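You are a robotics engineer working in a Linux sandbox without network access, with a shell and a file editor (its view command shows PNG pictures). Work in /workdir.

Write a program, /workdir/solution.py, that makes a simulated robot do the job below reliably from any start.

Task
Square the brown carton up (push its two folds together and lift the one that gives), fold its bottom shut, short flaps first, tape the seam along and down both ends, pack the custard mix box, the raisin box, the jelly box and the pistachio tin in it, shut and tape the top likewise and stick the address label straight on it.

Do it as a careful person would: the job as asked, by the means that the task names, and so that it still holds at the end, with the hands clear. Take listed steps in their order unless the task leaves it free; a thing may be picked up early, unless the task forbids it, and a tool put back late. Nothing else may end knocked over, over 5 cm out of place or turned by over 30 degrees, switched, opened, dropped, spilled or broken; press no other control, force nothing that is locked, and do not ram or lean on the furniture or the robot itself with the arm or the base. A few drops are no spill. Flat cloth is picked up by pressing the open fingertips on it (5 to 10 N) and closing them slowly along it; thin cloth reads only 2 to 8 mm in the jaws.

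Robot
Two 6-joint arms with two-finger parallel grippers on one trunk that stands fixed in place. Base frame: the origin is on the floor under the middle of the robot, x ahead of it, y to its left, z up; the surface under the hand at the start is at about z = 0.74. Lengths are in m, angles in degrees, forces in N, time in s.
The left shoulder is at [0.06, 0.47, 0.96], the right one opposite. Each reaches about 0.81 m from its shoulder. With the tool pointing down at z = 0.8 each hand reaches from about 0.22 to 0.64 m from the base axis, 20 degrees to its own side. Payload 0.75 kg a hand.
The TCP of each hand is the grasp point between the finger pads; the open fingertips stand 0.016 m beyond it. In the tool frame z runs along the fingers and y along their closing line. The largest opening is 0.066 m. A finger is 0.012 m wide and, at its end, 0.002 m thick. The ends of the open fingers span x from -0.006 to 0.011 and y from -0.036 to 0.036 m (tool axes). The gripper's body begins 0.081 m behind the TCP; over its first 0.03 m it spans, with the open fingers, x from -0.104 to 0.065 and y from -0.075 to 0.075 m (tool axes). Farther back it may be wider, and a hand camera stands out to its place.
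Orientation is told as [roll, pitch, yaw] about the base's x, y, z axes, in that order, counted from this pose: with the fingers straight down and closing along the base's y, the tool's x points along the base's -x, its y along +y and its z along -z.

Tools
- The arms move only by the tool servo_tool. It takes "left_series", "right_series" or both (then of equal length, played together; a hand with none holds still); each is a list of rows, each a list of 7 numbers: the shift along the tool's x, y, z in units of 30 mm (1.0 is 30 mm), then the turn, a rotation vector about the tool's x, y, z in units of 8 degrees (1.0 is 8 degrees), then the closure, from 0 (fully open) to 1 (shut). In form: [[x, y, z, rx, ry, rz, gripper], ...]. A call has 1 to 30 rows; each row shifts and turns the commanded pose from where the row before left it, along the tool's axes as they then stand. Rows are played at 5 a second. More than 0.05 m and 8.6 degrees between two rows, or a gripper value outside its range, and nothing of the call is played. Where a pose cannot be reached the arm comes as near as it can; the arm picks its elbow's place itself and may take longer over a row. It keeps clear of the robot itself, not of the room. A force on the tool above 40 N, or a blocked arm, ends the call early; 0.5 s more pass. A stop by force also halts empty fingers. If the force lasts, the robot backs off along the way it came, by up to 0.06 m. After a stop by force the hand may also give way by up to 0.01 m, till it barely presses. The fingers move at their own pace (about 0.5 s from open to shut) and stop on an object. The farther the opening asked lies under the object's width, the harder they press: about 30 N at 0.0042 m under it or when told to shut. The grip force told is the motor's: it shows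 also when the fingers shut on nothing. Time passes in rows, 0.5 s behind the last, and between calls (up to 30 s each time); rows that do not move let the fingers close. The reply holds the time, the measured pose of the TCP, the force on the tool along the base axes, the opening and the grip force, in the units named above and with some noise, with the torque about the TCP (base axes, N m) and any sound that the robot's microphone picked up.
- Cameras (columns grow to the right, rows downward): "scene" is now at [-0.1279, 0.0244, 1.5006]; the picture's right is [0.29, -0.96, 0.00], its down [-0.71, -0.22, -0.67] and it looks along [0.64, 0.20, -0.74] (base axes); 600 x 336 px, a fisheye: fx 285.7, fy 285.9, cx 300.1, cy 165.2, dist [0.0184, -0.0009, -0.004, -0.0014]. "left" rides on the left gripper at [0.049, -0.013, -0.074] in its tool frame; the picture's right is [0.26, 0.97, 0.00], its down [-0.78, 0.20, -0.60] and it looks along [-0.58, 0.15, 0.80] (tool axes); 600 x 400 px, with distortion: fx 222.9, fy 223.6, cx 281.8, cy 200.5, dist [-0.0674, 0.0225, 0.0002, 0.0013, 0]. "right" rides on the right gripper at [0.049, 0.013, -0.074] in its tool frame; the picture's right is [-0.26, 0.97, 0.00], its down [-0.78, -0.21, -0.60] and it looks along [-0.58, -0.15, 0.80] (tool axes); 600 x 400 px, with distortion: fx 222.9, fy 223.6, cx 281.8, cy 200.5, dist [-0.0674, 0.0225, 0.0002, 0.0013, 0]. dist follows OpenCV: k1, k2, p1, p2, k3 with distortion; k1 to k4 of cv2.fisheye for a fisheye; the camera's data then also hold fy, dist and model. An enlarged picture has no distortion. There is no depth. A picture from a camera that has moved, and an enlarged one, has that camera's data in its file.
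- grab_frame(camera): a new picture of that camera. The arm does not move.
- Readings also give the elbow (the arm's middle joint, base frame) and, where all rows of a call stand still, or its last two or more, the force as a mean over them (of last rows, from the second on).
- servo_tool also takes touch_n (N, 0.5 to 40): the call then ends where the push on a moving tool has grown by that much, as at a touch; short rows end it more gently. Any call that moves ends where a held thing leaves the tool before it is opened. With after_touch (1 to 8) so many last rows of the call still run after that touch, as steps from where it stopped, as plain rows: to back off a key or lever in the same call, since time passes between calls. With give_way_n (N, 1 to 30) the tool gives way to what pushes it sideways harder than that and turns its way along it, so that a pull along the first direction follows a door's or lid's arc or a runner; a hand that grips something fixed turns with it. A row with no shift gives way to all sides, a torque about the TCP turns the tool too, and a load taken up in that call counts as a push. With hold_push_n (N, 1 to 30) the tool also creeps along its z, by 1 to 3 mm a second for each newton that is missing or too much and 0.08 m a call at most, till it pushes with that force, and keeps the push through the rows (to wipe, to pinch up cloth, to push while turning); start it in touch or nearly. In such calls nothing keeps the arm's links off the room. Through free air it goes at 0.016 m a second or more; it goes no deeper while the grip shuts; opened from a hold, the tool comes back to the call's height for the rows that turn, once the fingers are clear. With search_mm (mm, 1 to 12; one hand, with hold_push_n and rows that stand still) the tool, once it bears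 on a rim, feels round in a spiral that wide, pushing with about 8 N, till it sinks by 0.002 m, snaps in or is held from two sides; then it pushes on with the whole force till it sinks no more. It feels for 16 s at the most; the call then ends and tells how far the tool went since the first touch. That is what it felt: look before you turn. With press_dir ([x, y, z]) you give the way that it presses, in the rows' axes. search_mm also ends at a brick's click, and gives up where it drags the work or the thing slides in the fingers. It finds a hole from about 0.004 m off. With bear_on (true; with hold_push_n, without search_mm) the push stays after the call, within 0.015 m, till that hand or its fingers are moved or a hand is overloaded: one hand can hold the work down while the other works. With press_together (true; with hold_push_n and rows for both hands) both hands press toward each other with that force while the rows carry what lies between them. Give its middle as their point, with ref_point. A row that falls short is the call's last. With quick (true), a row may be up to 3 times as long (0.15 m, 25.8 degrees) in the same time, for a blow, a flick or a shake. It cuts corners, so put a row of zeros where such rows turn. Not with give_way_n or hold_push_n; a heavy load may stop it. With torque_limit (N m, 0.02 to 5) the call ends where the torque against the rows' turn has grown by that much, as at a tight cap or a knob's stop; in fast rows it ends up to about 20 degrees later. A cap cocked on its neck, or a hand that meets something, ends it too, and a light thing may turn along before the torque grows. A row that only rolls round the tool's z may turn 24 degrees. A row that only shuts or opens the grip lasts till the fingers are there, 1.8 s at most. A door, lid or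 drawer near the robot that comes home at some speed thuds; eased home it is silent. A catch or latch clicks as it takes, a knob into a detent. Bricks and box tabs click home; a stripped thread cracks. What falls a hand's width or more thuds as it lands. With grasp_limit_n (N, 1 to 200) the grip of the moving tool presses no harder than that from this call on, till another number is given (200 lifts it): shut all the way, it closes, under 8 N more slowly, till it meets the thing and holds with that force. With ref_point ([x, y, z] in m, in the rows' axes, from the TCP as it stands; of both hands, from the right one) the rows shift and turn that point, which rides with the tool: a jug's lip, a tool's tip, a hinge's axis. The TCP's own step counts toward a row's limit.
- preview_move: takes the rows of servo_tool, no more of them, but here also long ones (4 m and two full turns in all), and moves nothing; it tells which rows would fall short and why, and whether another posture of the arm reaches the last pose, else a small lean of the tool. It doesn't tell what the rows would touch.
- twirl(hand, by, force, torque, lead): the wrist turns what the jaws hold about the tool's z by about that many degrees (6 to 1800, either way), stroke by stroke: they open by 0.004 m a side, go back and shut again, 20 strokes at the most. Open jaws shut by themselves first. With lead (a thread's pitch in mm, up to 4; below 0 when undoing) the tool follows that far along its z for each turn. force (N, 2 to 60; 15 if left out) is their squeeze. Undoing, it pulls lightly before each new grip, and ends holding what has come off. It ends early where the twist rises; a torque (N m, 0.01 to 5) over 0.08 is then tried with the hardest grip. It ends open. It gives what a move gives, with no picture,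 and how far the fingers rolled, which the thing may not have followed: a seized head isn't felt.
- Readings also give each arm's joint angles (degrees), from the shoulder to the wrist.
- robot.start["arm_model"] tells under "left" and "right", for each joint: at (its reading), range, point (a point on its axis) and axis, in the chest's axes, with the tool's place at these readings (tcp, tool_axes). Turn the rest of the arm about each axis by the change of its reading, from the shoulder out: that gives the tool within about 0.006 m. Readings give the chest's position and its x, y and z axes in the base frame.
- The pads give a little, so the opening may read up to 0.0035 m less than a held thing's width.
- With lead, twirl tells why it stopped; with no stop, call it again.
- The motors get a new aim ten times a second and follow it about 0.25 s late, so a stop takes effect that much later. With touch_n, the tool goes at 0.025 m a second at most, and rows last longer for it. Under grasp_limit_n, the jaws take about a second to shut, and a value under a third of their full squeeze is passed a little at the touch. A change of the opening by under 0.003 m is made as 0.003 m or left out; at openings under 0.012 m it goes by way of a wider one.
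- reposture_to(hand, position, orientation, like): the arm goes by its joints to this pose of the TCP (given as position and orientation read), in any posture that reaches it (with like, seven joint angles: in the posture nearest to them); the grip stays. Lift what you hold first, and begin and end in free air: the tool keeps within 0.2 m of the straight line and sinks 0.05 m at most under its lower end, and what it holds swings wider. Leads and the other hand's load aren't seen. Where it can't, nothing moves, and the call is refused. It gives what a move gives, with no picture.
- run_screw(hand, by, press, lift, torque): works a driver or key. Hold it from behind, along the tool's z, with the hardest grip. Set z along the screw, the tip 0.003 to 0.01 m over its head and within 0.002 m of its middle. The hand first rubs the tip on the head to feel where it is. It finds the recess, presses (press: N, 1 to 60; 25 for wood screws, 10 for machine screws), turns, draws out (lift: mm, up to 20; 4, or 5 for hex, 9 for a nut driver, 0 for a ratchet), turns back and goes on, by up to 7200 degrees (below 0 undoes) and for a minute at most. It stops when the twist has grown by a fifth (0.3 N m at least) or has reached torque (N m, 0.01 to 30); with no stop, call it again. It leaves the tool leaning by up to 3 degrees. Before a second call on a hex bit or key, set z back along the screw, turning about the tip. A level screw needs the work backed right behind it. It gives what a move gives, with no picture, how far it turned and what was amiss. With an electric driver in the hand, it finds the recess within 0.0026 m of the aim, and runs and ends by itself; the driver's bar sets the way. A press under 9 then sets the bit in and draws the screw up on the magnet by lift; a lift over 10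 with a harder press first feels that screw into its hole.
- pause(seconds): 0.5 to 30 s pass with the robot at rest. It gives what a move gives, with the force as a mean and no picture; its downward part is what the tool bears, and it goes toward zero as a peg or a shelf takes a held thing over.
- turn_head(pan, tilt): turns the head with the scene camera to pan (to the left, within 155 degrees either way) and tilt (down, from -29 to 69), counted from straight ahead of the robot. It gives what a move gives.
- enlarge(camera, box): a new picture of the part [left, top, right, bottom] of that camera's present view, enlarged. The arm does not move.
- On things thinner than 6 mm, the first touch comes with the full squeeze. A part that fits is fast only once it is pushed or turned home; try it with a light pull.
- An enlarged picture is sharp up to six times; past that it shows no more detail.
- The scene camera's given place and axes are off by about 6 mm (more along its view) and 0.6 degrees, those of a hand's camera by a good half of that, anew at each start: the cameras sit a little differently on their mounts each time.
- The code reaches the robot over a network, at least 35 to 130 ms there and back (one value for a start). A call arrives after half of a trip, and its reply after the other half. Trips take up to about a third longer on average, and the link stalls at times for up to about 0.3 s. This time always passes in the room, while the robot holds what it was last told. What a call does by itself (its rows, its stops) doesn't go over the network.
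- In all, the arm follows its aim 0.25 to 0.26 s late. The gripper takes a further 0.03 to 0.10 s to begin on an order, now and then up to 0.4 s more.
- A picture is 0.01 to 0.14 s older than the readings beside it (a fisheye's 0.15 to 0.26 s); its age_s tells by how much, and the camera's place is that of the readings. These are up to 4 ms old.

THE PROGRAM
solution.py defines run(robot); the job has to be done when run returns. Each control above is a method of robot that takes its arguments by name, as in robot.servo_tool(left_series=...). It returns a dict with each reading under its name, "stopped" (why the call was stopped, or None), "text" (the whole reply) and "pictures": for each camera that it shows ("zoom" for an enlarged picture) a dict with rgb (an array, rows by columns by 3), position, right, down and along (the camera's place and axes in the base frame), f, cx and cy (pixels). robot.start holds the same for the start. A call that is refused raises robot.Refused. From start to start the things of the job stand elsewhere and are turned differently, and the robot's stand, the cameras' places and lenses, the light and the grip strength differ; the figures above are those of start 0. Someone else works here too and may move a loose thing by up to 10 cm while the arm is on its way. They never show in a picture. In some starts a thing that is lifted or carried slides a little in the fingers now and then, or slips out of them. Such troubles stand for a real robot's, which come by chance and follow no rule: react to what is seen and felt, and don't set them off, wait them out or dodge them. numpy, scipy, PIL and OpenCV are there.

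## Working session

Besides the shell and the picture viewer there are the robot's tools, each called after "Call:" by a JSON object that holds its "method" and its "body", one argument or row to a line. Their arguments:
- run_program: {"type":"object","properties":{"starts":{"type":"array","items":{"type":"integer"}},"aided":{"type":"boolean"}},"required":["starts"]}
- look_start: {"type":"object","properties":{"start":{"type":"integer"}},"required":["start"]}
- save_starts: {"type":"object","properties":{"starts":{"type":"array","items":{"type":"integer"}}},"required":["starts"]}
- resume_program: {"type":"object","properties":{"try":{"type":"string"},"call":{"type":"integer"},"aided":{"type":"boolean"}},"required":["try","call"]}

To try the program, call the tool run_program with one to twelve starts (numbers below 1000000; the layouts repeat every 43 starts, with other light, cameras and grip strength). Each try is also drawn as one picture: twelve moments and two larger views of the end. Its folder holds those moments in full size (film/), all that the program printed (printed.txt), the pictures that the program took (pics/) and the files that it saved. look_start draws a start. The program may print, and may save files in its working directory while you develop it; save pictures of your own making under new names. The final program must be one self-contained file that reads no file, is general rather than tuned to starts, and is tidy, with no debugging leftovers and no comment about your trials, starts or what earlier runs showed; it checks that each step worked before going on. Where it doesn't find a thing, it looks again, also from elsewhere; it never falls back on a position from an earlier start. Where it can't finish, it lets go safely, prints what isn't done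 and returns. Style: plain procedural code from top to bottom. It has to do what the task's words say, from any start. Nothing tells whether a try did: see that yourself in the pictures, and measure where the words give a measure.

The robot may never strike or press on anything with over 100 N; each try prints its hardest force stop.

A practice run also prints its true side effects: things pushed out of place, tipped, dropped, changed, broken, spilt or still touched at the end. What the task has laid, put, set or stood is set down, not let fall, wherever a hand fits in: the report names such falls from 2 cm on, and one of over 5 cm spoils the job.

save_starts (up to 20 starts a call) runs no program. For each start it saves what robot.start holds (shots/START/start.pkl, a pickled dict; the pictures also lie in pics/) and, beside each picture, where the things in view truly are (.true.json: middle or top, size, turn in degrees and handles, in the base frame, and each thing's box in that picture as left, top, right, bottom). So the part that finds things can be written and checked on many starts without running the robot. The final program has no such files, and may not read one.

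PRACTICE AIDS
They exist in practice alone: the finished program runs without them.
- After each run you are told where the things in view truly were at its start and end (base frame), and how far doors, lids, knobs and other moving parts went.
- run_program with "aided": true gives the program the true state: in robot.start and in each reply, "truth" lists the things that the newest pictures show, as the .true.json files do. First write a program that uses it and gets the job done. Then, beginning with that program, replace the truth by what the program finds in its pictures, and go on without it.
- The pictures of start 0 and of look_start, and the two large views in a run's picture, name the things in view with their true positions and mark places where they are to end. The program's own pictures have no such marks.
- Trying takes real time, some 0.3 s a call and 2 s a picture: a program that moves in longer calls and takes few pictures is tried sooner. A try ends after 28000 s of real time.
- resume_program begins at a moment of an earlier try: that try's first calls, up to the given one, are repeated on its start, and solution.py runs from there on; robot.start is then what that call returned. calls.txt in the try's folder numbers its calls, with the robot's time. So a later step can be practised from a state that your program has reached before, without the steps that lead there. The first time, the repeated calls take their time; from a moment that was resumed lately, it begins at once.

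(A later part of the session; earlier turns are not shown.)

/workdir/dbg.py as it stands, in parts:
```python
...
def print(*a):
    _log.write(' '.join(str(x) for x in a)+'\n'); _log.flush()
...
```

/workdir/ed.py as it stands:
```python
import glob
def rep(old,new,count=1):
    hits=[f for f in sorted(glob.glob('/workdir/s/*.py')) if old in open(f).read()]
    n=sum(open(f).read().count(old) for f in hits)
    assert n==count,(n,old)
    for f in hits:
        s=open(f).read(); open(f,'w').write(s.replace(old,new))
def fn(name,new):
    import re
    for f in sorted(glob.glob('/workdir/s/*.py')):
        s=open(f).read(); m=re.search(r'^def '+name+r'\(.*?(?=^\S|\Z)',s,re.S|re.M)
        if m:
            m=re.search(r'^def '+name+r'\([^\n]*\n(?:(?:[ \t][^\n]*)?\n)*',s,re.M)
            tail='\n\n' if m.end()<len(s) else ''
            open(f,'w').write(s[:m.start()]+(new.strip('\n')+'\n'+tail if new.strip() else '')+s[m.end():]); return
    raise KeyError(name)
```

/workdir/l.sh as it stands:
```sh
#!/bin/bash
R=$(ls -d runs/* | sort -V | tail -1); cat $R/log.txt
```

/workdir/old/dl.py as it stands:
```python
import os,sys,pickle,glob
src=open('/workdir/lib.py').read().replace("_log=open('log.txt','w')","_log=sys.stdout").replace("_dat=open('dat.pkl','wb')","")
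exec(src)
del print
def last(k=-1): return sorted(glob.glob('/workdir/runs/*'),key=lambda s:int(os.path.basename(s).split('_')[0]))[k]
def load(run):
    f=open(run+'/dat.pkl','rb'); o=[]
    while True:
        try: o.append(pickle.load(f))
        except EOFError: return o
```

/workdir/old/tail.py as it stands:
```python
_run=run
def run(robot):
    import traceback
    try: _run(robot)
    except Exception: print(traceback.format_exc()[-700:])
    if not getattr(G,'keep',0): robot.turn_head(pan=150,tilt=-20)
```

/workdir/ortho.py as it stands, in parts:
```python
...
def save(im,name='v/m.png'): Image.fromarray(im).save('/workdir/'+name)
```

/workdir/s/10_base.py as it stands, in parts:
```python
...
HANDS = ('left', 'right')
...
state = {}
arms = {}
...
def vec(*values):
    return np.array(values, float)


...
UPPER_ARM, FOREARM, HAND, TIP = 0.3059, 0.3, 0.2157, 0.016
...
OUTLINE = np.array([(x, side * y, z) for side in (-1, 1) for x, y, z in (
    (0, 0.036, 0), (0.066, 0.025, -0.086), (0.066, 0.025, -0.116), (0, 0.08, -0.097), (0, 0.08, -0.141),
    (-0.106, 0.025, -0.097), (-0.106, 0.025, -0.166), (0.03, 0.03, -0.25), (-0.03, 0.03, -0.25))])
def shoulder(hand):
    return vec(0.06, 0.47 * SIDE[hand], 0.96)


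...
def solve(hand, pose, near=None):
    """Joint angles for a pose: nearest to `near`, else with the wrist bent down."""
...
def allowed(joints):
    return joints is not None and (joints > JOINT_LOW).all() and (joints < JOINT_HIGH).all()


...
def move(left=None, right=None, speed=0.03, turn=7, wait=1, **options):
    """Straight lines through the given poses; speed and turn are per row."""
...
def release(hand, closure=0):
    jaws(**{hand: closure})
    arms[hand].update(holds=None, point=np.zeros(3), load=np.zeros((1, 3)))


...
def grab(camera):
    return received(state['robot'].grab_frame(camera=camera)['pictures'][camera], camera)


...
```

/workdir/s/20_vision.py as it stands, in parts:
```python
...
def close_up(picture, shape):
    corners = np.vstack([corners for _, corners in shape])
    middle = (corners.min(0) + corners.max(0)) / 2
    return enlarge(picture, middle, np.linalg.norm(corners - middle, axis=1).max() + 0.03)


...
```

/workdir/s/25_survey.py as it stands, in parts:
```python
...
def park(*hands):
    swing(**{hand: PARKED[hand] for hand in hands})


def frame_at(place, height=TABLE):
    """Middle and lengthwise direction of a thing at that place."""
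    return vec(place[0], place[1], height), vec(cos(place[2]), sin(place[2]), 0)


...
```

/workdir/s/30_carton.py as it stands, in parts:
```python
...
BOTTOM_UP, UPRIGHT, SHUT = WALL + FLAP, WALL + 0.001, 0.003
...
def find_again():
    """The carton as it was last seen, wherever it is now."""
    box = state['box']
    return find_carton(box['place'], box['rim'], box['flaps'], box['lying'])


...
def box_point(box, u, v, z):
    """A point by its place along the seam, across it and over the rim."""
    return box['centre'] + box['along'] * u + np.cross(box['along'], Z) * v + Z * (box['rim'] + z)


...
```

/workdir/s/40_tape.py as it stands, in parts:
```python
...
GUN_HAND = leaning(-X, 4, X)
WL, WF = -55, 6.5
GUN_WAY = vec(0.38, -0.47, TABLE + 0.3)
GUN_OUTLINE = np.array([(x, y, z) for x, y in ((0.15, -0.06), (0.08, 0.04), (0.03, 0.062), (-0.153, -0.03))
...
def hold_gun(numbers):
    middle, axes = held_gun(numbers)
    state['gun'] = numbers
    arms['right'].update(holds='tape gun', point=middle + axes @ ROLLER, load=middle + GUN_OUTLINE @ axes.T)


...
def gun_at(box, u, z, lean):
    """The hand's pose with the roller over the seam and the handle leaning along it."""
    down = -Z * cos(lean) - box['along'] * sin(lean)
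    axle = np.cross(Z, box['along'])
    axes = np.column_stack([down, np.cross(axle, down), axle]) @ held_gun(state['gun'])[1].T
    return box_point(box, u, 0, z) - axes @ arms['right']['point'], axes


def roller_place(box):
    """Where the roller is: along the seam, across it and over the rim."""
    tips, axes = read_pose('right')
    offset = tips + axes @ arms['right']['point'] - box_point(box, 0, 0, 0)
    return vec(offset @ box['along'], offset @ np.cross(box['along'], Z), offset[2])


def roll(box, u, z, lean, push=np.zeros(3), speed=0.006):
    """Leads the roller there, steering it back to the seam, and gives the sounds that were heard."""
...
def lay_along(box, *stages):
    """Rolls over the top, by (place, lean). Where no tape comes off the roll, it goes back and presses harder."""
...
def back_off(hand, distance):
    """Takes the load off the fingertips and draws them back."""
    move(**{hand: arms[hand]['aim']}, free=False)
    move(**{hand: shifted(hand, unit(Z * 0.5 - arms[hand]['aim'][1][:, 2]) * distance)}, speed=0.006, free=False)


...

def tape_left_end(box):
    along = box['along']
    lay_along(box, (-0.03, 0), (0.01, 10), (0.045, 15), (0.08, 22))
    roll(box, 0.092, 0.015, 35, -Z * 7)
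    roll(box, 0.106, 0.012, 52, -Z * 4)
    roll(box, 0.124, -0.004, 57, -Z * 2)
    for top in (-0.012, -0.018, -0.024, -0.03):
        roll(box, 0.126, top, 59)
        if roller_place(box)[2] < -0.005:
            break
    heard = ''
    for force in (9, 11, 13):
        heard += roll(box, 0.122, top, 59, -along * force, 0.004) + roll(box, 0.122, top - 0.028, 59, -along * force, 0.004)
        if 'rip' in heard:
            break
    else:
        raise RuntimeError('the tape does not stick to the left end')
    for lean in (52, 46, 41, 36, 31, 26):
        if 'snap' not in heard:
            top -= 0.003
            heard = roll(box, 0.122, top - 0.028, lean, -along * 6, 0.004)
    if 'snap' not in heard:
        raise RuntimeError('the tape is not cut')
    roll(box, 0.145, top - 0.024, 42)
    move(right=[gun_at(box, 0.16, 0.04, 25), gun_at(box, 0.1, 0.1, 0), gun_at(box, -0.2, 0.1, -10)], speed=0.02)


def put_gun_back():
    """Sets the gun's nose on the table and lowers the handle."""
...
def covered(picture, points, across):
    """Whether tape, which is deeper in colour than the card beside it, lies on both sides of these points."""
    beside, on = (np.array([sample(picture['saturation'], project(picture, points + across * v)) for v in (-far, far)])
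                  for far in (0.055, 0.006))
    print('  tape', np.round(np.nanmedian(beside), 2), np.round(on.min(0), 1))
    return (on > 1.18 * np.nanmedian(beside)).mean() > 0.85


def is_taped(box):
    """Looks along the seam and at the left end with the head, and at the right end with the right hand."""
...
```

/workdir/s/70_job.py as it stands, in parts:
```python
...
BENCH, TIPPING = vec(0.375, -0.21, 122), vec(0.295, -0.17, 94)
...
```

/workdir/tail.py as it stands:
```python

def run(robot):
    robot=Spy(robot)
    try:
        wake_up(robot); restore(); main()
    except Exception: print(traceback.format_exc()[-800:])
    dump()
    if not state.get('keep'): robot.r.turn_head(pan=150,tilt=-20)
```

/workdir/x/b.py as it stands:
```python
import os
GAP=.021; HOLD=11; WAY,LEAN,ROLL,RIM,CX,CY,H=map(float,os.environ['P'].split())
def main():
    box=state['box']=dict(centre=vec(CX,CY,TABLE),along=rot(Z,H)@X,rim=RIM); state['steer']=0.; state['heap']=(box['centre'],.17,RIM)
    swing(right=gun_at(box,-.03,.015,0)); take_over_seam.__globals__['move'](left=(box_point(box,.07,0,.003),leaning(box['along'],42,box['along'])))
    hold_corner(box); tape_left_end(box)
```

```bash
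cd /workdir; ./l.sh | cut -c1-170
```

```text
[4] seen 1 scene -530,43621 [-1.5  0.  -0.  -0. ] 0.49 89
[4] seen 2 right -530,43621 [-1.5  0.  -0.  -0. ] 0.49 89
[4] hang true=-208,-19,27 dR=-1,0,1 c=383,-209
[8] -0.122 -0.046  -123,1,-47 g21.9 true=-120,-2,-53 dR=0,0,2 c=383,-209
[9] -0.122 -0.046  -121,1,-45 g22.0 true=-120,0,-53 dR=1,0,2 c=383,-209
[10] -0.122 -0.025 rip -118,-2,-24 g22.4 true=-121,-5,-41 dR=0,0,5 c=383,-209
[11] -0.122 0 rip, rip -117,-2,1 g22.6 true=-120,-5,-17 dR=0,0,5 c=383,-209
[12] -0.118 0.016  -104,1,26 g22.4 true=-110,-4,12 dR=0,0,5 c=383,-209
[13] -0.1 0.026  -95,1,34 g22.0 true=-100,-5,26 dR=-3,0,3 c=383,-209
[14] -0.094 0.024  -88,4,36 g21.9 true=-94,-9,29 dR=-7,-2,3 c=383,-209
[15] -0.094 0.015 rip -86,-6,19 g21.9 true=-88,-6,14 dR=4,0,2 c=383,-209
[16] -0.062 0.015 rip -58,-5,19 g21.9 true=-57,-14,14 dR=-2,-1,1 c=383,-209
[17] -0.03 0.015 rip -27,-2,19 g21.9 true=-29,-13,15 dR=-3,-1,2 c=383,-209
[22] 0.01 0.015 rip, rip 11,2,18 g21.9 true=10,-6,14 dR=0,-1,1 c=382,-210
[23] 0.045 0.015 rip 50,0,18 g21.9 true=49,-9,15 dR=-3,-1,1 c=382,-209
[24] 0.08 0.015 rip 87,2,17 g21.9 true=84,-5,15 dR=0,-1,1 c=382,-209
[25] 0.092 0.015 rip 104,1,15 g21.9 true=101,-8,15 dR=0,-1,1 c=382,-210
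[26] 0.106 0.012  123,2,5 g21.9 true=120,-8,6 dR=0,-1,1 c=382,-210
[27] 0.124 -0.004  136,4,-7 g21.9 true=133,-6,-6 dR=-1,-1,1 c=382,-210
[28] 0.126 -0.012  138,3,-10 g21.9 true=138,-6,-11 dR=0,-1,0 c=382,-210
[29] 0.122 -0.012 rip 111,2,-7 g23.2 true=121,-8,-19 dR=0,-1,-4 c=382,-210
[30] 0.122 -0.04  109,0,-30 g23.4 true=121,-8,-44 dR=0,-1,-5 c=382,-210
[31] 0.122 -0.043  108,0,-33 g23.4 true=123,-8,-48 dR=1,-1,-6 c=382,-210
[32] 0.122 -0.046  107,0,-36 g23.4 true=121,-10,-48 dR=0,-1,-5 c=382,-210
[33] 0.122 -0.049 snap 108,0,-39 g23.4 true=123,-7,-50 dR=0,0,-5 c=382,-210
[34] 0.145 -0.045  155,-2,-39 g23.4 true=171,-11,-50 dR=1,-1,-5 c=382,-210
[48] seen 3 scene 380,-213 [121.8  -0.5] 0.68 145
  tape 0.41 [1.2 1.2 1.2 1.2 1.2 1.2 1.2 1.2 1.2 1.2 1.2 1.1 1.1 1.2]
  tape 0.48 [0.9 0.9 0.8 0.5 0.5]
  tape 0.45 [0.9 0.9 0.9 0.9 0.9]
TAPED False
```

```bash
cd /workdir; ls runs/085_start6/pics runs/085_start6/film; python3 - <<'E'
from PIL import Image
import glob
f=sorted(glob.glob('/workdir/runs/085_start6/pics/*zoom*.png'))[-1]
g=sorted(glob.glob('/workdir/runs/085_start6/pics/*right*.png'))[-1]
a=Image.open(f);b=Image.open(g);print(a.size,b.size)
o=Image.new('RGB',(a.size[0]+b.size[0],max(a.size[1],b.size[1])));o.paste(a,(0,0));o.paste(b,(a.size[0],0));o.save('/workdir/v/m.png')
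E
```

```text
runs/085_start6/film:
00_0s.png
01_24s.png
02_40s.png
03_70s.png
04_99s.png
05_141s.png
06_171s.png
07_216s.png
08_272s.png
09_336s.png
10_393s.png
11_425s.png

runs/085_start6/pics:
188_scene.json
188_scene.png
189_zoom.json
189_zoom.png
190_right.json
190_right.png
238_scene.json
238_scene.png
239_zoom.json
239_zoom.png
240_scene.json
240_scene.png
241_zoom.json
241_zoom.png
243_right.json
243_right.png
(600, 600) (600, 400)
```

View /workdir/v/m.png

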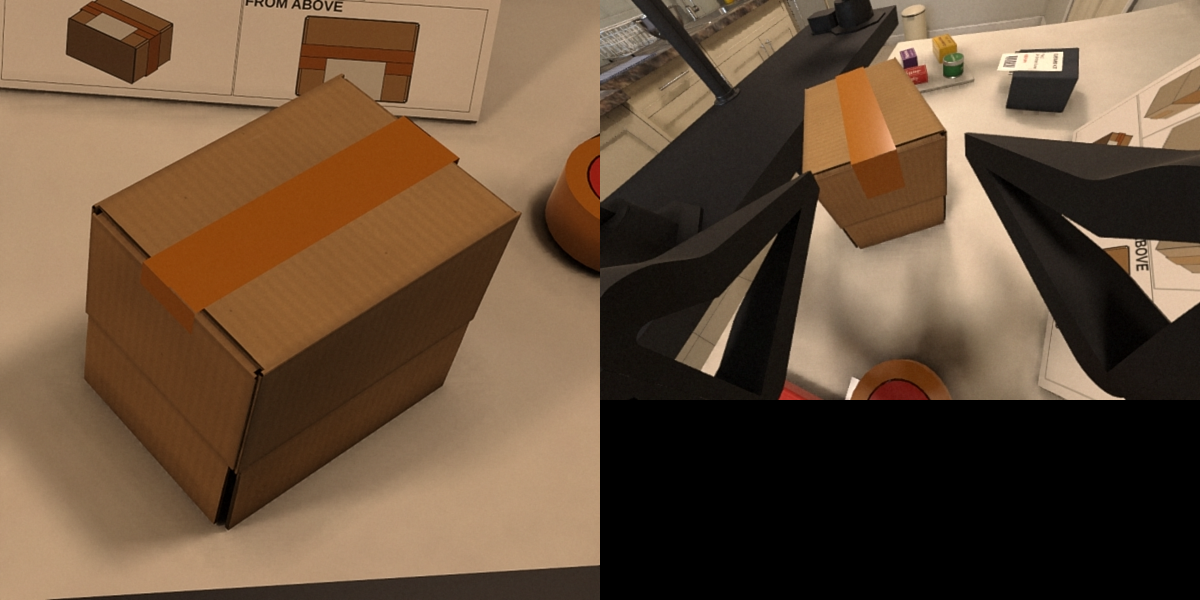

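```bash
cd /workdir; cat dl.py; cat sweep.py | head -60; cat > t.py <<'E'
from dl import *
arms['right']={'point':None}; state['gun']=vec(0,45,0,0,0,0); hold_gun(state['gun'])
for rim in (BOTTOM_UP,UPRIGHT):
    c,a=frame_at(BENCH); box=dict(centre=c,along=a,rim=rim)
    for z in (-0.012,-0.045):
      for lean in (59,65,70,75,80,85):
        p=gun_at(box,0.115,z,lean); q=solve('right',p)
        w=p[0]-p[1][:,2]*HAND
        pts=p[0]+OUTLINE@p[1].T
        print(round(rim,2),z,lean,None if q is None else np.round(q),allowed(q),np.round(w,2),round(np.linalg.norm(w-shoulder('right')),3),'minz',round(pts[:,2].min(),3),'minx',round(pts[:,0].min(),3))
E
python3 t.py
```

```text
import sys; sys.path.insert(0,'/workdir')
import b as B, pickle, glob, json, os
exec(B.sources())
np.set_printoptions(precision=4, suppress=True, linewidth=200)
def loadf(path):
    f=open(path,'rb'); o=[]
    while True:
        try: o.append(pickle.load(f))
        except EOFError: return o
from dl import *
import dl
class Bad(Exception): pass
worst={}
def fake_play(paths,free=True,push=None,**o):
    for h,path in paths.items():
        q=arms[h]['joints']
        for pose in path:
            q=solve(h,pose,q)
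            if not allowed(q): raise Bad(h[0]+('R' if q is None else 'L')+tag[0]+(str(pose[0])+str(q) if VERB else ''))
            P=pose[0]+OUTLINE@pose[1].T
            if ((P[:,0]<.19)&(P[:,2]<.845)).any(): raise Bad('pl'+tag[0])
            d=np.linalg.norm(pose[0]-HAND*pose[1][:,2]-shoulder(h))
            if d>.599: raise Bad(h[0]+'r'+tag[0]+(f'{pose[0]} {d:.3f} {pose[1][:,2]}' if VERB else ''))
        arms[h].update(aim=path[-1],joints=q)
    return True
tag=['']; VERB=__name__!='__main__'
G=dl.__dict__
G.update(play=fake_play,pause=lambda s:None,jaws=lambda **k:None,brief=lambda s='':None,read_gap=lambda h:0,read_joints=lambda h:arms[h]['joints'],read_pose=lambda h:arms[h]['aim'])
def reset():
    wake_up(type('R',(),{'start':pickle.load(open('shots/19/start.pkl','rb'))})) if not arms else None
    for h in HANDS: arms[h].update(aim=PARKED[h],joints=solve(h,PARKED[h]))
def attempt(place,end):
    reset(); m,u=frame_at(place); travel=max(0,(m+u*.18)[1]-end)/u[1]
    try:
        tag[0]='1'; square_up(m-u*.18,u,travel); reset(); tag[0]='2'
        stand_up(m+u*(.075-travel)-np.cross(u,Z)*.053,u,*frame_at(BENCH),.181)
    except Bad as e: return str(e)
    except RuntimeError as e: return str(e)[4]+'X'+tag[0]
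    return '.'
if __name__=='__main__':
  state['reply']=pickle.load(open('shots/19/start.pkl','rb'))
  for h in HANDS: arms[h]={'grip':0,'load':np.zeros((1,3)),'offset':np.zeros(6)}
  state['heap']=(np.zeros(3),0,0)
  for x in (.33,.36,.39,.42,.45):
    for y in (-.1,-.17,-.21,-.25):
        print(x,y,' | '.join(' '.join(f"{attempt(vec(x,y,h),e):3}" for e in (0.03,0,-.03,-.06)) for h in (72,80,90,100,110)))
0.18 -0.012 59 [ 90.  38.  61. -65.  98.  34.] True [0.06 0.06 1.12] 0.551 minz 1.0 minx 0.014
0.18 -0.012 65 [ 91.  43.  57. -69. 101.  31.] True [0.05 0.08 1.08] 0.559 minz 0.975 minx 0.004
0.18 -0.012 70 [ 92.  48.  53. -72. 103.  29.] True [0.04 0.09 1.06] 0.566 minz 0.952 minx -0.002
0.18 -0.012 75 [ 92.  53.  50. -75. 105.  26.] True [0.04 0.1  1.03] 0.572 minz 0.93 minx -0.007
0.18 -0.012 80 [ 93.  57.  47. -78. 107.  23.] True [0.03 0.11 1.  ] 0.577 minz 0.907 minx -0.011
0.18 -0.012 85 [ 93.  61.  44. -81. 108.  21.] True [0.03 0.11 0.97] 0.582 minz 0.885 minx -0.013
0.18 -0.045 59 [ 90.  39.  64. -65.  96.  39.] True [0.06 0.06 1.08] 0.542 minz 0.967 minx 0.014
0.18 -0.045 65 [ 91.  45.  60. -68.  99.  36.] True [0.05 0.08 1.05] 0.553 minz 0.942 minx 0.004
0.18 -0.045 70 [ 92.  50.  56. -71. 101.  33.] True [0.04 0.09 1.03] 0.561 minz 0.919 minx -0.002
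0.18 -0.045 75 [ 92.  55.  52. -74. 104.  30.] True [0.04 0.1  1.  ] 0.569 minz 0.897 minx -0.007
0.18 -0.045 80 [ 93.  60.  48. -77. 106.  27.] True [0.03 0.11 0.97] 0.576 minz 0.874 minx -0.011
0.18 -0.045 85 [ 93.  65.  44. -80. 108.  24.] True [0.03 0.11 0.94] 0.582 minz 0.852 minx -0.013
0.11 -0.012 59 [ 90.  42.  68. -64.  93.  44.] True [0.06 0.06 1.04] 0.534 minz 0.926 minx 0.014
0.11 -0.012 65 [ 91.  48.  62. -67.  97.  41.] True [0.05 0.08 1.01] 0.548 minz 0.901 minx 0.004
0.11 -0.012 70 [ 92.  53.  57. -70. 100.  38.] True [0.04 0.09 0.98] 0.558 minz 0.878 minx -0.002
0.11 -0.012 75 [ 92.  59.  52. -73. 102.  35.] True [0.04 0.1  0.96] 0.568 minz 0.856 minx -0.007
0.11 -0.012 80 [ 93.  64.  47. -76. 105.  31.] True [0.03 0.11 0.93] 0.577 minz 0.833 minx -0.011
0.11 -0.012 85 [ 93.  70.  41. -79. 107.  27.] False [0.03 0.11 0.9 ] 0.585 minz 0.811 minx -0.013
0.11 -0.045 59 [ 90.  45.  69. -64.  91.  48.] True [0.06 0.06 1.01] 0.53 minz 0.893 minx 0.014
0.11 -0.045 65 [ 91.  51.  63. -67.  95.  45.] True [0.05 0.08 0.98] 0.546 minz 0.868 minx 0.004
0.11 -0.045 70 [ 92.  57.  57. -69.  99.  41.] True [0.04 0.09 0.95] 0.558 minz 0.845 minx -0.002
0.11 -0.045 75 [ 92.  62.  52. -72. 102.  38.] True [0.04 0.1  0.92] 0.569 minz 0.823 minx -0.007
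0.11 -0.045 80 [ 93.  68.  45. -75. 104.  33.] False [0.03 0.11 0.89] 0.579 minz 0.8 minx -0.011
0.11 -0.045 85 [ 93.  75.  38. -78. 107.  28.] False [0.03 0.11 0.87] 0.589 minz 0.778 minx -0.013
```

```bash
cd /workdir; python3 - <<'E'
from ed import *
fn('tape_left_end','''
def tape_left_end(box):
    along = box['along']
    lay_along(box, (-0.03, 0), (0.01, 10), (0.045, 15), (0.08, 22))
    for u, z, lean, force in ((0.092, 0.015, 35, 7), (0.106, 0.012, 52, 4), (0.122, 0, 62, 2)):
        roll(box, u, z, lean, -Z * force)
    for top in (-0.012, -0.018, -0.024, -0.03):
        roll(box, 0.126, top, LL)
        if roller_place(box)[2] < -0.005:
            break
    for force in (8, 10, 12):
        roll(box, 0.122, top, LL, -along * force, 0.004)
        heard = roll(box, 0.12, top - 0.015, LL, -along * force, 0.002) + roll(box, 0.118, top - 0.03, LL, -along * force, 0.002)
        if heard.count('rip') >= 2:
            break
    else:
        raise RuntimeError('the tape does not stick to the left end')
    for lean in (60, 52, 46, 41, 36, 31, 26):
        if 'snap' not in heard:
            top -= 0.002
            heard = roll(box, 0.122, top - 0.03, lean, -along * 6, 0.004)
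    if 'snap' not in heard:
        raise RuntimeError('the tape is not cut')
    roll(box, 0.145, top - 0.024, 42)
    move(right=[gun_at(box, 0.16, 0.04, 25), gun_at(box, 0.1, 0.1, 0), gun_at(box, -0.2, 0.1, -10)], speed=0.02)
''')
rep('WL, WF = -55, 6.5\n','WL, WF, LL = -55, 6.5, 70\n')
E
cat > x/h.py <<'E'
def main():
    box=state['box']
    tape_left_end(box); put_gun_back(); back_off('left',0.05); release('left'); park(*HANDS)
    print('TAPED',is_taped(find_again())); state['keep']=True
E
./b.py k,h 085_start6 21
```

```text
resume 085_start6 174
```

Call:
{"method": "resume_program", "body": {
  "try": "085_start6",
  "call": 174,
  "aided": true
}}

```text
start 6: the program ran to its end; ended at 393 s after 17 calls; force stops 0; side effects: kit carton back bottom is still touched; kit gun is still touched; picture: runs/086_start6/film.png
truly, at the start (base frame, m): brown carton middle [0.381, -0.045, 0.742], turned -79.0 degrees; custard mix box middle [0.405, 0.32, 0.771], turned 113.0 degrees; brown carton inside top [0.335, -0.054, 0.818], turned -79.0 degrees; raisin box middle [0.3, 0.287, 0.765], turned 113.0 degrees; jelly box middle [0.341, 0.174, 0.764], turned -163.0 degrees; pistachio tin middle [0.448, 0.203, 0.771], turned 110.0 degrees; address label middle [0.615, 0.106, 0.815], turned -97.0 degrees; goods board middle [0.367, 0.248, 0.745], turned 110.0 degrees; brown carton left bottom flap middle [0.29, -0.032, 0.748], turned to 0.0 degrees (shut 90.0, open 0.0); brown carton front bottom flap middle [0.292, -0.063, 0.742], turned to 0.0 degrees (shut 90.0, open 0.0); brown carton left wall middle [0.375, -0.015, 0.748], turned to 2.0 degrees (shut 90.0, open 0.0); brown carton back bottom flap middle [0.321, -0.21, 0.751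], turned to 0.0 degrees (shut 90.0, open 0.0); brown carton left top flap middle [0.461, 0.002, 0.748], turned to 0.0 degrees (shut 90.0, open 0.0); brown carton back wall middle [0.411, -0.192, 0.751], turned to 178.0 degrees (shut 90.0, open 0.0); brown carton front top flap middle [0.471, -0.027, 0.742], turned to 0.0 degrees (shut 90.0, open 0.0); brown carton back top flap middle [0.5, -0.174, 0.751], turned to 0.0 degrees (shut 90.0, open 0.0)
truly, at the end (base frame, m): brown carton middle [0.317, -0.25, 0.869], turned -59.0 degrees; brown carton inside top [0.382, -0.21, 0.916], turned -59.0 degrees; jelly box middle [0.341, 0.174, 0.764], turned -163.0 degrees; pistachio tin middle [0.448, 0.203, 0.771], turned 110.0 degrees; address label middle [0.615, 0.106, 0.815], turned -97.0 degrees; brown carton left bottom flap middle [0.347, -0.151, 0.918], turned to 90.0 degrees (shut 90.0, open 0.0); brown carton back bottom flap middle [0.415, -0.189, 0.922], turned to 90.3 degrees (shut 90.0, open 0.0); red tape gun middle [0.258, -0.026, 0.976], turned -74.0 degrees; brown carton back wall middle [0.448, -0.169, 0.869], turned to 89.7 degrees (shut 90.0, open 0.0); brown carton left wall middle [0.327, -0.118, 0.869], turned to 90.3 degrees (shut 90.0, open 0.0); brown carton front bottom flap middle [0.349, -0.23, 0.922], turned to 90.2 degrees (shut 90.0, open 0.0); goods board middle [0.367, 0.248, 0.745], turned 110.0 degrees; label feeder middle [0.641, 0.103, 0.777], turned -97.0 degrees; carton leaflet middle [0.76, -0.25, 0.873], turned -100.0 degrees
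truly, parts that move: brown carton left bottom flap turns from 90 (shut) to 0 (open) degrees: 0 at the start, 0 to 90 on the way, 90 at the end; brown carton front bottom flap turns from 90 (shut) to 0 (open) degrees: 0 at the start, 0 to 90.3 on the way, 90.2 at the end; brown carton left wall turns from 90 (shut) to 0 (open) degrees: 2 at the start, 2 to 90.3 on the way, 90.3 at the end; brown carton back bottom flap turns from 90 (shut) to 0 (open) degrees: 0 at the start, 0 to 90.3 on the way, 90.3 at the end; brown carton left top flap turns from 90 (shut) to 0 (open) degrees: 0 at the start, 0 to 0 on the way, 0 at the end; brown carton back wall turns from 90 (shut) to 0 (open) degrees: 178 at the start, 89.7 to 178 on the way, 89.7 at the end; brown carton front top flap turns from 90 (shut) to 0 (open) degrees: 0 at the start, -1.8 to 0 on the way, -1.5 at the end; brown carton back top flap turns from 90 (shut) to 0 (open) degrees: 0 at the start, 0 to 0 on the way, 0 at the end
```

```bash
cd /workdir; ./l.sh | cut -c1-170
```

```text
[1] 0.01 0.015 rip, rip 11,2,18 g21.9 true=10,-6,14 dR=0,-1,1 c=382,-210
[2] 0.045 0.015 rip 48,1,18 g21.9 true=47,-6,15 dR=1,-1,1 c=382,-209
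[3] 0.08 0.015 rip 87,2,17 g21.9 true=83,-7,15 dR=1,-1,2 c=382,-209
[4] 0.092 0.015 rip 104,2,15 g21.9 true=102,-8,14 dR=-1,-1,1 c=382,-209
[5] 0.106 0.012  123,2,5 g21.9 true=121,-6,5 dR=0,-1,1 c=382,-209
[6] 0.122 0  134,3,-5 g21.9 true=132,-7,-5 dR=0,-1,1 c=382,-209
[7] 0.126 -0.012  134,2,-12 g21.9 true=133,-7,-11 dR=-1,-1,1 c=382,-209
[8] 0.122 -0.012 rip 119,3,-14 g22.0 true=122,-9,-18 dR=0,-2,-1 c=382,-210
[9] 0.12 -0.027  115,1,-21 g22.4 true=122,-13,-30 dR=2,-3,-3 c=382,-210
[10] 0.118 -0.041999999999999996  114,0,-35 g22.6 true=122,-19,-44 dR=3,-5,-3 c=382,-210
[11] 0.122 -0.012  109,0,-9 g23.2 true=122,-21,-25 dR=5,-6,-5 c=382,-210
[12] 0.12 -0.027  107,0,-20 g23.6 true=123,-25,-39 dR=7,-8,-6 c=382,-210
[13] 0.118 -0.041999999999999996  106,0,-32 g23.6 true=123,-27,-51 dR=6,-8,-6 c=382,-210
[14] 0.122 -0.012  104,-1,-7 g23.9 true=124,-29,-30 dR=7,-9,-7 c=382,-210
[15] 0.12 -0.027  101,0,-16 g24.3 true=125,-34,-41 dR=8,-12,-8 c=382,-210
[16] 0.118 -0.041999999999999996  100,1,-31 g24.3 true=123,-33,-56 dR=9,-12,-8 c=382,-210
Traceback (most recent call last):
  File "solution.py", line 1840, in run
    wake_up(robot); restore(); main()
                               ~~~~^^
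  File "solution.py", line 1831, in main
    tape_left_end(box); put_gun_back(); back_off('left',0.05); release('left'); park(*HANDS)
    ~~~~~~~~~~~~~^^^^^
  File "solution.py", line 1384, in tape_left_end
    raise RuntimeError('the tape does not stick to the left end')
RuntimeError: the tape does not stick to the left end
```

```bash
cd /workdir; for r in 082_start1 082_start15 080_start5 080_start9; do echo "## $r"; grep -E "\] 0\.(08|1[0-9]*) |tape 0|gun 0" runs/$r/log.txt | cut -c1-110 | sed 's/L[0-9,-]* //' ; done
```

```text
## 082_start1
[146] gun 0.022 12.7 |l 338,-151,190 e-2,-1,6 F-3,3,25 |r 488,-534,10 e-1,1,0 F0,-1,5
[149] gun 0.0218 32.4 |r 486,-537,162 e-2,-2,-3 F3,0,-6
[173] 0.08 0.015 rip, rip 88,0,6 true=75,-7,15 dR=1,-2,6 c=374,-215
[174] 0.106 0.012 rip 122,1,-1 true=128,-2,-5 dR=1,-1,-2 c=374,-215
[175] 0.124 -0.004  132,3,-10 true=140,1,-16 dR=1,-1,-2 c=374,-215
[176] 0.126 -0.012  132,3,-14 true=139,-1,-19 dR=1,-1,-2 c=374,-215
[177] 0.122 -0.012 rip 113,2,-11 true=120,-1,-19 dR=0,0,-3 c=375,-215
[178] 0.122 -0.04 rip 109,0,-32 true=121,-5,-43 dR=0,-1,-4 c=375,-215
[179] 0.122 -0.043  108,1,-40 true=120,-3,-49 dR=0,0,-4 c=375,-215
[180] 0.122 -0.046  107,0,-42 true=120,-4,-51 dR=0,0,-4 c=375,-215
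[181] 0.122 -0.049 snap 108,0,-44 true=122,-4,-51 dR=0,0,-4 c=375,-215
[182] 0.145 -0.045  150,-2,-43 true=164,-7,-51 dR=0,-1,-4 c=375,-215
  tape 0.41 [1.2 1.2 1.2 1.2 1.2 1.1 1.1 1.2 1.2 1.2 1.1 1.1 1.1 1.1]
  tape 0.47 [0.6 0.6 0.6 0.6 0.6]
  tape 0.47 [1.1 1.1 1.1 1.1 1.1]
[454] gun 0.022 12.7 |l 343,-150,116 e-1,0,6 F-3,8,28 |r 491,-531,8 e-2,2,-2 F-1,0,2
[457] gun 0.0218 32.7 |r 490,-535,163 e-3,-3,-2 F2,0,-6
[482] 0.08 0.015 rip, rip 91,1,6 true=80,-11,15 dR=1,-3,5 c=371,-216
[483] 0.106 0.012 rip 125,-1,-5 true=132,-10,-10 dR=1,-3,-2 c=371,-216
[484] 0.124 -0.004  136,3,-11 true=144,-6,-17 dR=0,-3,-2 c=371,-216
[485] 0.126 -0.012  137,3,-14 true=143,-7,-20 dR=0,-3,-2 c=371,-216
[486] 0.122 -0.012 rip 112,2,-12 true=120,-6,-20 dR=1,-3,-3 c=371,-216
[487] 0.122 -0.04 rip 109,0,-33 true=122,-15,-45 dR=3,-5,-4 c=371,-216
[488] 0.122 -0.043  108,0,-42 true=122,-16,-50 dR=3,-5,-4 c=371,-216
[489] 0.122 -0.046 snap 108,1,-43 true=123,-16,-51 dR=3,-6,-4 c=371,-216
[490] 0.145 -0.041999999999999996  155,-2,-46 true=165,-10,-51 dR=1,-2,-3 c=371,-216
  tape 0.41 [1.1 1.1 1.1 1.1 1.1 1.1 1.1 1.1 1.1 1.1 1.1 1.1 1.1 1.1]
  tape 0.47 [0.6 0.7 0.6 0.6 0.7]
  tape 0.49 [0.9 0.9 0.9 0.9 0.9]
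## 082_start15
[199] gun 0.0221 13.6 |l 342,-151,191 e-4,-2,7 F0,0,23 |r 364,-645,10 e0,1,0 F1,-1,8
[202] gun 0.0218 33.0 |r 362,-648,164 e-2,-2,-1 F0,0,-7
[225] 0.08 0.015 rip, rip 80,-2,1 true=64,-8,16 dR=0,-1,8 c=384,-214
[226] 0.106 0.012 rip 108,2,-2 true=95,-6,15 dR=-1,-2,7 c=384,-214
[227] 0.124 -0.004  132,0,-22 true=137,-5,-24 dR=-1,0,-1 c=384,-214
[228] 0.126 -0.012  130,2,-24 true=134,-2,-26 dR=-1,0,-1 c=384,-214
[229] 0.122 -0.012 rip 114,1,-23 true=121,-2,-28 dR=0,0,-2 c=385,-214
[230] 0.122 -0.04 rip 111,-1,-44 true=121,-6,-52 dR=-1,0,-3 c=385,-214
[231] 0.122 -0.043  110,-1,-52 true=120,-5,-59 dR=0,0,-3 c=385,-214
[232] 0.122 -0.046  110,-2,-54 true=120,-6,-61 dR=-1,0,-3 c=385,-214
[233] 0.122 -0.049 snap 109,-1,-56 true=120,-6,-62 dR=-1,0,-3 c=385,-214
[234] 0.145 -0.045  146,-2,-56 true=157,-8,-63 dR=0,0,-3 c=385,-214
  tape 0.4 [1.2 1.1 1.2 1.1 1.2 1.2 1.2 1.2 1.2 1.2 1.2 1.2 1.2 1.2]
  tape 0.48 [0.7 0.7 0.7 0.7 0.7]
  tape 0.46 [1.  1.  1.  1.  1.1]
[510] gun 0.0223 12.3 |l 342,-150,117 e-2,-1,7 F-5,10,28 |r 367,-644,8 e0,2,-2 F1,0,5
[513] gun 0.0218 33.1 |r 366,-648,162 e-2,-2,-3 F0,-1,-7
[536] 0.08 0.015 rip, rip 81,-1,2 true=66,-8,15 dR=0,-1,7 c=378,-212
[537] 0.106 0.012 rip, rip 109,1,-1 true=97,-6,14 dR=-1,-1,7 c=378,-212
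[538] 0.124 -0.004  133,-1,-22 true=136,-2,-25 dR=0,0,-1 c=378,-212
[539] 0.126 -0.012  132,0,-25 true=137,-1,-28 dR=0,0,-1 c=378,-212
[540] 0.122 -0.012 rip 112,3,-24 true=117,0,-28 dR=0,0,-1 c=378,-212
[541] 0.122 -0.04 rip, snap, rip 108,1,-44 true=118,-4,-54 dR=0,-1,-4 c=378,-212
[542] 0.145 -0.036000000000000004  150,-2,-49 true=162,-5,-56 dR=0,0,-4 c=378,-212
  tape 0.4 [1.1 1.1 1.1 1.1 1.1 1.1 1.1 1.1 1.1 1.2 1.1 1.1 1.2 1.1]
  tape 0.46 [0.6 0.7 0.6 0.7 0.7]
  tape 0.48 [0.9 0.9 0.9 0.9 0.9]
## 080_start5
[177] gun 0.022 12.2 |l 341,-151,189 e-2,-1,5 F-1,1,24 |r 432,-598,12 e0,-1,2 F-1,0,4
[180] gun 0.0218 29.2 |r 428,-599,161 e-3,-2,-4 F1,-1,-7
[205] 0.108 0.012 rip 123,-1,1 true=122,-9,1 dR=0,-2,0 c=382,-213
[206] 0.124 -0.004  135,1,-13 true=136,-6,-14 dR=0,-1,0 c=382,-213
[207] 0.126 -0.012  135,2,-15 true=137,-6,-18 dR=0,-2,-1 c=382,-213
[208] 0.122 -0.012 rip 114,2,-13 true=120,-3,-22 dR=-1,-1,-3 c=382,-213
[209] 0.122 -0.04 rip 111,1,-35 true=120,-4,-45 dR=0,-1,-4 c=382,-213
[210] 0.122 -0.043  110,0,-42 true=120,-2,-51 dR=0,0,-4 c=382,-213
[211] 0.122 -0.046  109,-1,-43 true=122,-5,-53 dR=0,-1,-5 c=382,-213
[212] 0.122 -0.049 snap 111,0,-45 true=122,-5,-54 dR=0,-1,-4 c=382,-213
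[213] 0.145 -0.045  154,-2,-45 true=165,-6,-53 dR=-1,-1,-4 c=382,-213
  tape 0.41 [1.2 1.2 1.2 1.2 1.1 1.2 1.2 1.2 1.2 1.2 1.2 1.2 1.2 1.2]
  tape 0.46 [0.7 0.7 0.7 0.7 0.7]
  tape 0.47 [0.9 0.9 1.  0.9 1. ]
[490] gun 0.0221 11.9 |l 345,-148,115 e-1,2,2 F-3,4,24 |r 438,-591,11 e-1,2,1 F0,1,3
[493] gun 0.0218 30.0 |r 436,-596,162 e-3,-3,-3 F1,0,-8
[518] 0.108 0.012  119,-1,-3 true=124,-4,-5 dR=1,-1,0 c=380,-214
[519] 0.124 -0.004  133,2,-14 true=137,-1,-15 dR=1,-1,0 c=380,-214
[520] 0.126 -0.012  133,2,-18 true=139,1,-20 dR=1,0,-1 c=380,-214
[521] 0.122 -0.012 rip 111,0,-16 true=120,-4,-23 dR=0,-1,-2 c=380,-214
[522] 0.122 -0.04 rip 109,1,-36 true=121,0,-47 dR=0,0,-4 c=380,-214
[523] 0.122 -0.043  108,0,-45 true=120,-3,-53 dR=0,-1,-3 c=380,-214
[524] 0.122 -0.046  107,-1,-48 true=120,-3,-55 dR=0,-1,-3 c=380,-214
[525] 0.122 -0.049 snap 108,-1,-48 true=120,-4,-55 dR=0,-1,-3 c=380,-214
[526] 0.145 -0.045  151,0,-48 true=165,-2,-54 dR=2,-1,-3 c=380,-214
  tape 0.41 [1.1 1.2 1.2 1.2 1.2 1.2 1.2 1.2 1.1 1.2 1.1 1.2 1.2 1.2]
  tape 0.46 [0.7 0.7 0.7 0.7 0.7]
  tape 0.48 [0.9 0.9 0.9 0.9 0.9]
## 080_start9
[161] gun 0.0221 12.7 |l 341,-151,190 e-3,-1,6 F-3,5,26 |r 416,-595,7 e0,1,-3 F-2,0,3
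[164] gun 0.0218 32.6 |r 412,-599,163 e-4,-2,-2 F2,-1,-8
[188] 0.108 0.012  126,-3,-1 true=124,-10,-2 dR=0,-1,1 c=380,-211
[189] 0.124 -0.004  137,1,-11 true=136,-5,-12 dR=0,-1,1 c=380,-211
[190] 0.126 -0.012  137,2,-15 true=138,-6,-18 dR=0,-2,0 c=380,-211
[191] 0.122 -0.012 rip 117,2,-13 true=120,-6,-18 dR=0,-2,-1 c=381,-211
[192] 0.122 -0.04 rip 114,0,-37 true=121,-7,-48 dR=0,-1,-3 c=381,-211
[193] 0.122 -0.043  113,0,-41 true=121,-7,-50 dR=0,-1,-3 c=381,-211
[194] 0.122 -0.046  112,1,-43 true=121,-5,-52 dR=0,-1,-3 c=381,-211
[195] 0.122 -0.049 snap 113,0,-44 true=122,-7,-53 dR=0,-1,-3 c=381,-211
[196] 0.145 -0.045  156,-2,-45 true=164,-9,-53 dR=-1,-1,-3 c=381,-211
  tape 0.42 [1.2 1.2 1.2 1.2 1.2 1.2 1.2 1.2 1.2 1.2 1.2 1.2 1.2 1.2]
  tape 0.48 [0.7 0.7 0.7 0.7 0.7]
  tape 0.52 [1.1 1.  1.1 1.1 1. ]
[473] gun 0.0221 12.9 |l 334,-164,116 e-3,1,3 F-2,6,25 |r 426,-593,9 e1,3,-1 F0,0,4
[476] gun 0.0218 32.9 |r 419,-600,165 e-5,-4,0 F3,0,-6
[502] 0.108 0.012  123,0,3 true=124,-9,2 dR=-1,-1,1 c=374,-223
[503] 0.124 -0.004  135,2,-10 true=138,-7,-13 dR=0,-1,0 c=374,-223
[504] 0.126 -0.012  135,2,-13 true=137,-7,-16 dR=0,-1,0 c=374,-223
[505] 0.122 -0.012 rip 113,2,-10 true=119,-6,-17 dR=0,-1,-1 c=374,-223
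[506] 0.122 -0.04 rip, rip 111,1,-35 true=120,-6,-45 dR=0,-1,-3 c=374,-223
[507] 0.122 -0.043  109,-2,-40 true=120,-8,-50 dR=-1,0,-3 c=374,-223
[508] 0.122 -0.046  108,0,-42 true=119,-7,-52 dR=0,-1,-3 c=374,-223
[509] 0.122 -0.049 snap 108,1,-43 true=121,-6,-53 dR=-1,0,-3 c=374,-223
[510] 0.145 -0.045  152,1,-44 true=164,-5,-53 dR=0,0,-3 c=374,-223
  tape 0.43 [1.2 1.2 1.2 1.2 1.2 1.2 1.2 1.2 1.1 1.1 1.2 1.1 1.1 1.2]
  tape 0.49 [0.7 0.7 0.7 0.7 0.8]
  tape 0.48 [0.9 0.9 0.9 0.9 0.8]
```

```bash
cd /workdir; cat > x/h.py <<'E'
def main():
    box=state['box']; along=box['along']
    for z in (-0.012,-0.026,-0.04):
        roll(box,0.128,z,70); roll(box,0.122,z,70,-along*8,0.004); roll(box,0.128,z,70)
    heard=''; top=-0.012
    for lean in (60, 52, 46, 41, 36, 31, 26):
        if 'snap' not in heard:
            top -= 0.002
            heard = roll(box, 0.122, top - 0.03, lean, -along * 4, 0.004)
    roll(box, 0.145, top - 0.024, 42)
    move(right=[gun_at(box, 0.16, 0.04, 25), gun_at(box, 0.1, 0.1, 0), gun_at(box, -0.2, 0.1, -10)], speed=0.02)
    p=close_up(grab('scene'),box['shape']); covered(p,np.linspace(box_point(box,.108,0,-.004),box_point(box,.108,0,-.052),13),np.cross(along,Z))
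E
./b.py k,h 086_start6 7
```

```text
resume 086_start6 181
```

Call:
{"method": "resume_program", "body": {
  "try": "086_start6",
  "call": 181,
  "aided": true
}}

```text
start 6: the program ran to its end; ended at 408 s after 22 calls; force stops 0; side effects: kit carton back bottom is still touched; kit gun is still touched; picture: runs/087_start6/film.png
truly, at the start (base frame, m): brown carton middle [0.381, -0.045, 0.742], turned -79.0 degrees; custard mix box middle [0.405, 0.32, 0.771], turned 113.0 degrees; brown carton inside top [0.335, -0.054, 0.818], turned -79.0 degrees; raisin box middle [0.3, 0.287, 0.765], turned 113.0 degrees; jelly box middle [0.341, 0.174, 0.764], turned -163.0 degrees; pistachio tin middle [0.448, 0.203, 0.771], turned 110.0 degrees; address label middle [0.615, 0.106, 0.815], turned -97.0 degrees; goods board middle [0.367, 0.248, 0.745], turned 110.0 degrees; brown carton left bottom flap middle [0.29, -0.032, 0.748], turned to 0.0 degrees (shut 90.0, open 0.0); brown carton front bottom flap middle [0.292, -0.063, 0.742], turned to 0.0 degrees (shut 90.0, open 0.0); brown carton left wall middle [0.375, -0.015, 0.748], turned to 2.0 degrees (shut 90.0, open 0.0); brown carton back bottom flap middle [0.321, -0.21, 0.751], turned to 0.0 degrees (shut 90.0, open 0.0); brown carton left top flap middle [0.461, 0.002, 0.748], turned to 0.0 degrees (shut 90.0, open 0.0); brown carton back wall middle [0.411, -0.192, 0.751], turned to 178.0 degrees (shut 90.0, open 0.0); brown carton front top flap middle [0.471, -0.027, 0.742], turned to 0.0 degrees (shut 90.0, open 0.0); brown carton back top flap middle [0.5, -0.174, 0.751], turned to 0.0 degrees (shut 90.0, open 0.0)
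truly, at the end (base frame, m): brown carton middle [0.319, -0.251, 0.869], turned -58.0 degrees; brown carton inside top [0.384, -0.211, 0.916], turned -58.0 degrees; address label middle [0.615, 0.106, 0.815], turned -97.0 degrees; brown carton left bottom flap middle [0.348, -0.152, 0.918], turned to 90.0 degrees (shut 90.0, open 0.0); brown carton back bottom flap middle [0.416, -0.189, 0.922], turned to 90.3 degrees (shut 90.0, open 0.0); red tape gun middle [0.52, -0.445, 1.154], turned 116.0 degrees; brown carton left wall middle [0.327, -0.119, 0.869], turned to 90.3 degrees (shut 90.0, open 0.0); brown carton back wall middle [0.449, -0.169, 0.869], turned to 89.7 degrees (shut 90.0, open 0.0); brown carton front bottom flap middle [0.351, -0.231, 0.922], turned to 90.2 degrees (shut 90.0, open 0.0); brown carton right bottom flap middle [0.42, -0.269, 0.918], turned to 90.0 degrees (shut 90.0, open 0.0); brown carton left top flap middle [0.327, -0.119, 0.782], turned to 0.0 degrees (shut 90.0, open 0.0); brown carton back top flap middle [0.448, -0.169, 0.778], turned to 0.7 degrees (shut 90.0, open 0.0); brown carton right wall middle [0.44, -0.301, 0.869], turned to 90.3 degrees (shut 90.0, open 0.0); brown carton front top flap middle [0.318, -0.251, 0.778], turned to -0.6 degrees (shut 90.0, open 0.0); label feeder middle [0.641, 0.103, 0.777], turned -97.0 degrees; carton leaflet middle [0.76, -0.25, 0.873], turned -100.0 degrees
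truly, parts that move: brown carton left bottom flap turns from 90 (shut) to 0 (open) degrees: 0 at the start, 0 to 90 on the way, 90 at the end; brown carton front bottom flap turns from 90 (shut) to 0 (open) degrees: 0 at the start, 0 to 90.3 on the way, 90.2 at the end; brown carton left wall turns from 90 (shut) to 0 (open) degrees: 2 at the start, 2 to 90.3 on the way, 90.3 at the end; brown carton back bottom flap turns from 90 (shut) to 0 (open) degrees: 0 at the start, 0 to 90.3 on the way, 90.3 at the end; brown carton left top flap turns from 90 (shut) to 0 (open) degrees: 0 at the start, 0 to 0 on the way, 0 at the end; brown carton back wall turns from 90 (shut) to 0 (open) degrees: 178 at the start, 89.7 to 178 on the way, 89.7 at the end; brown carton front top flap turns from 90 (shut) to 0 (open) degrees: 0 at the start, -1.2 to 0 on the way, -0.6 at the end; brown carton back top flap turns from 90 (shut) to 0 (open) degrees: 0 at the start, 0 to 1.3 on the way, 0.7 at the end
```

```bash
cd /workdir; ./l.sh | cut -c1-170
```

```text
[1] 0.128 -0.012  134,1,-13 g21.9 true=133,-10,-12 dR=-1,-1,1 c=382,-209
[2] 0.122 -0.012 rip 118,2,-13 g22.0 true=122,-11,-18 dR=0,-2,-1 c=383,-210
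[3] 0.128 -0.012  135,-1,-10 g22.0 true=139,-13,-14 dR=0,-2,-1 c=383,-210
[4] 0.128 -0.026  136,2,-23 g22.0 true=138,-10,-27 dR=0,-2,-1 c=383,-210
[5] 0.122 -0.026  116,1,-26 g22.2 true=121,-8,-32 dR=0,-2,-2 c=383,-210
[6] 0.128 -0.026  137,-3,-25 g22.2 true=142,-14,-30 dR=1,-2,-2 c=383,-210
[7] 0.128 -0.04  136,2,-38 g22.2 true=140,-9,-43 dR=0,-2,-1 c=383,-210
[8] 0.122 -0.04 rip 115,1,-41 g22.2 true=122,-11,-47 dR=1,-2,-2 c=384,-211
[9] 0.128 -0.04  135,-3,-38 g22.2 true=142,-15,-46 dR=1,-2,-2 c=384,-211
[10] 0.122 -0.044  115,2,-42 g22.2 true=122,-10,-49 dR=0,-2,-2 c=384,-211
[11] 0.122 -0.046  115,0,-40 g22.2 true=123,-10,-47 dR=1,-2,-2 c=384,-211
[12] 0.122 -0.048  113,0,-40 g22.2 true=121,-12,-46 dR=0,-2,-2 c=384,-211
[13] 0.122 -0.05  115,1,-43 g22.2 true=124,-10,-48 dR=1,-2,-2 c=384,-211
[14] 0.122 -0.052000000000000005  117,-1,-44 g22.2 true=127,-10,-49 dR=1,-2,-2 c=384,-211
[15] 0.122 -0.054000000000000006  118,0,-44 g22.2 true=127,-9,-48 dR=0,-1,-2 c=384,-211
[16] 0.122 -0.05600000000000001  122,1,-43 g22.2 true=132,-10,-47 dR=0,-2,-2 c=384,-211
[17] 0.145 -0.05000000000000001  157,-2,-44 g22.2 true=166,-11,-49 dR=0,-2,-2 c=384,-211
  tape 0.47 [0.7 0.7 0.8 0.7 0.8 0.8 0.8 0.8 0.8 0.8 0.8 0.7 0.5]
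```

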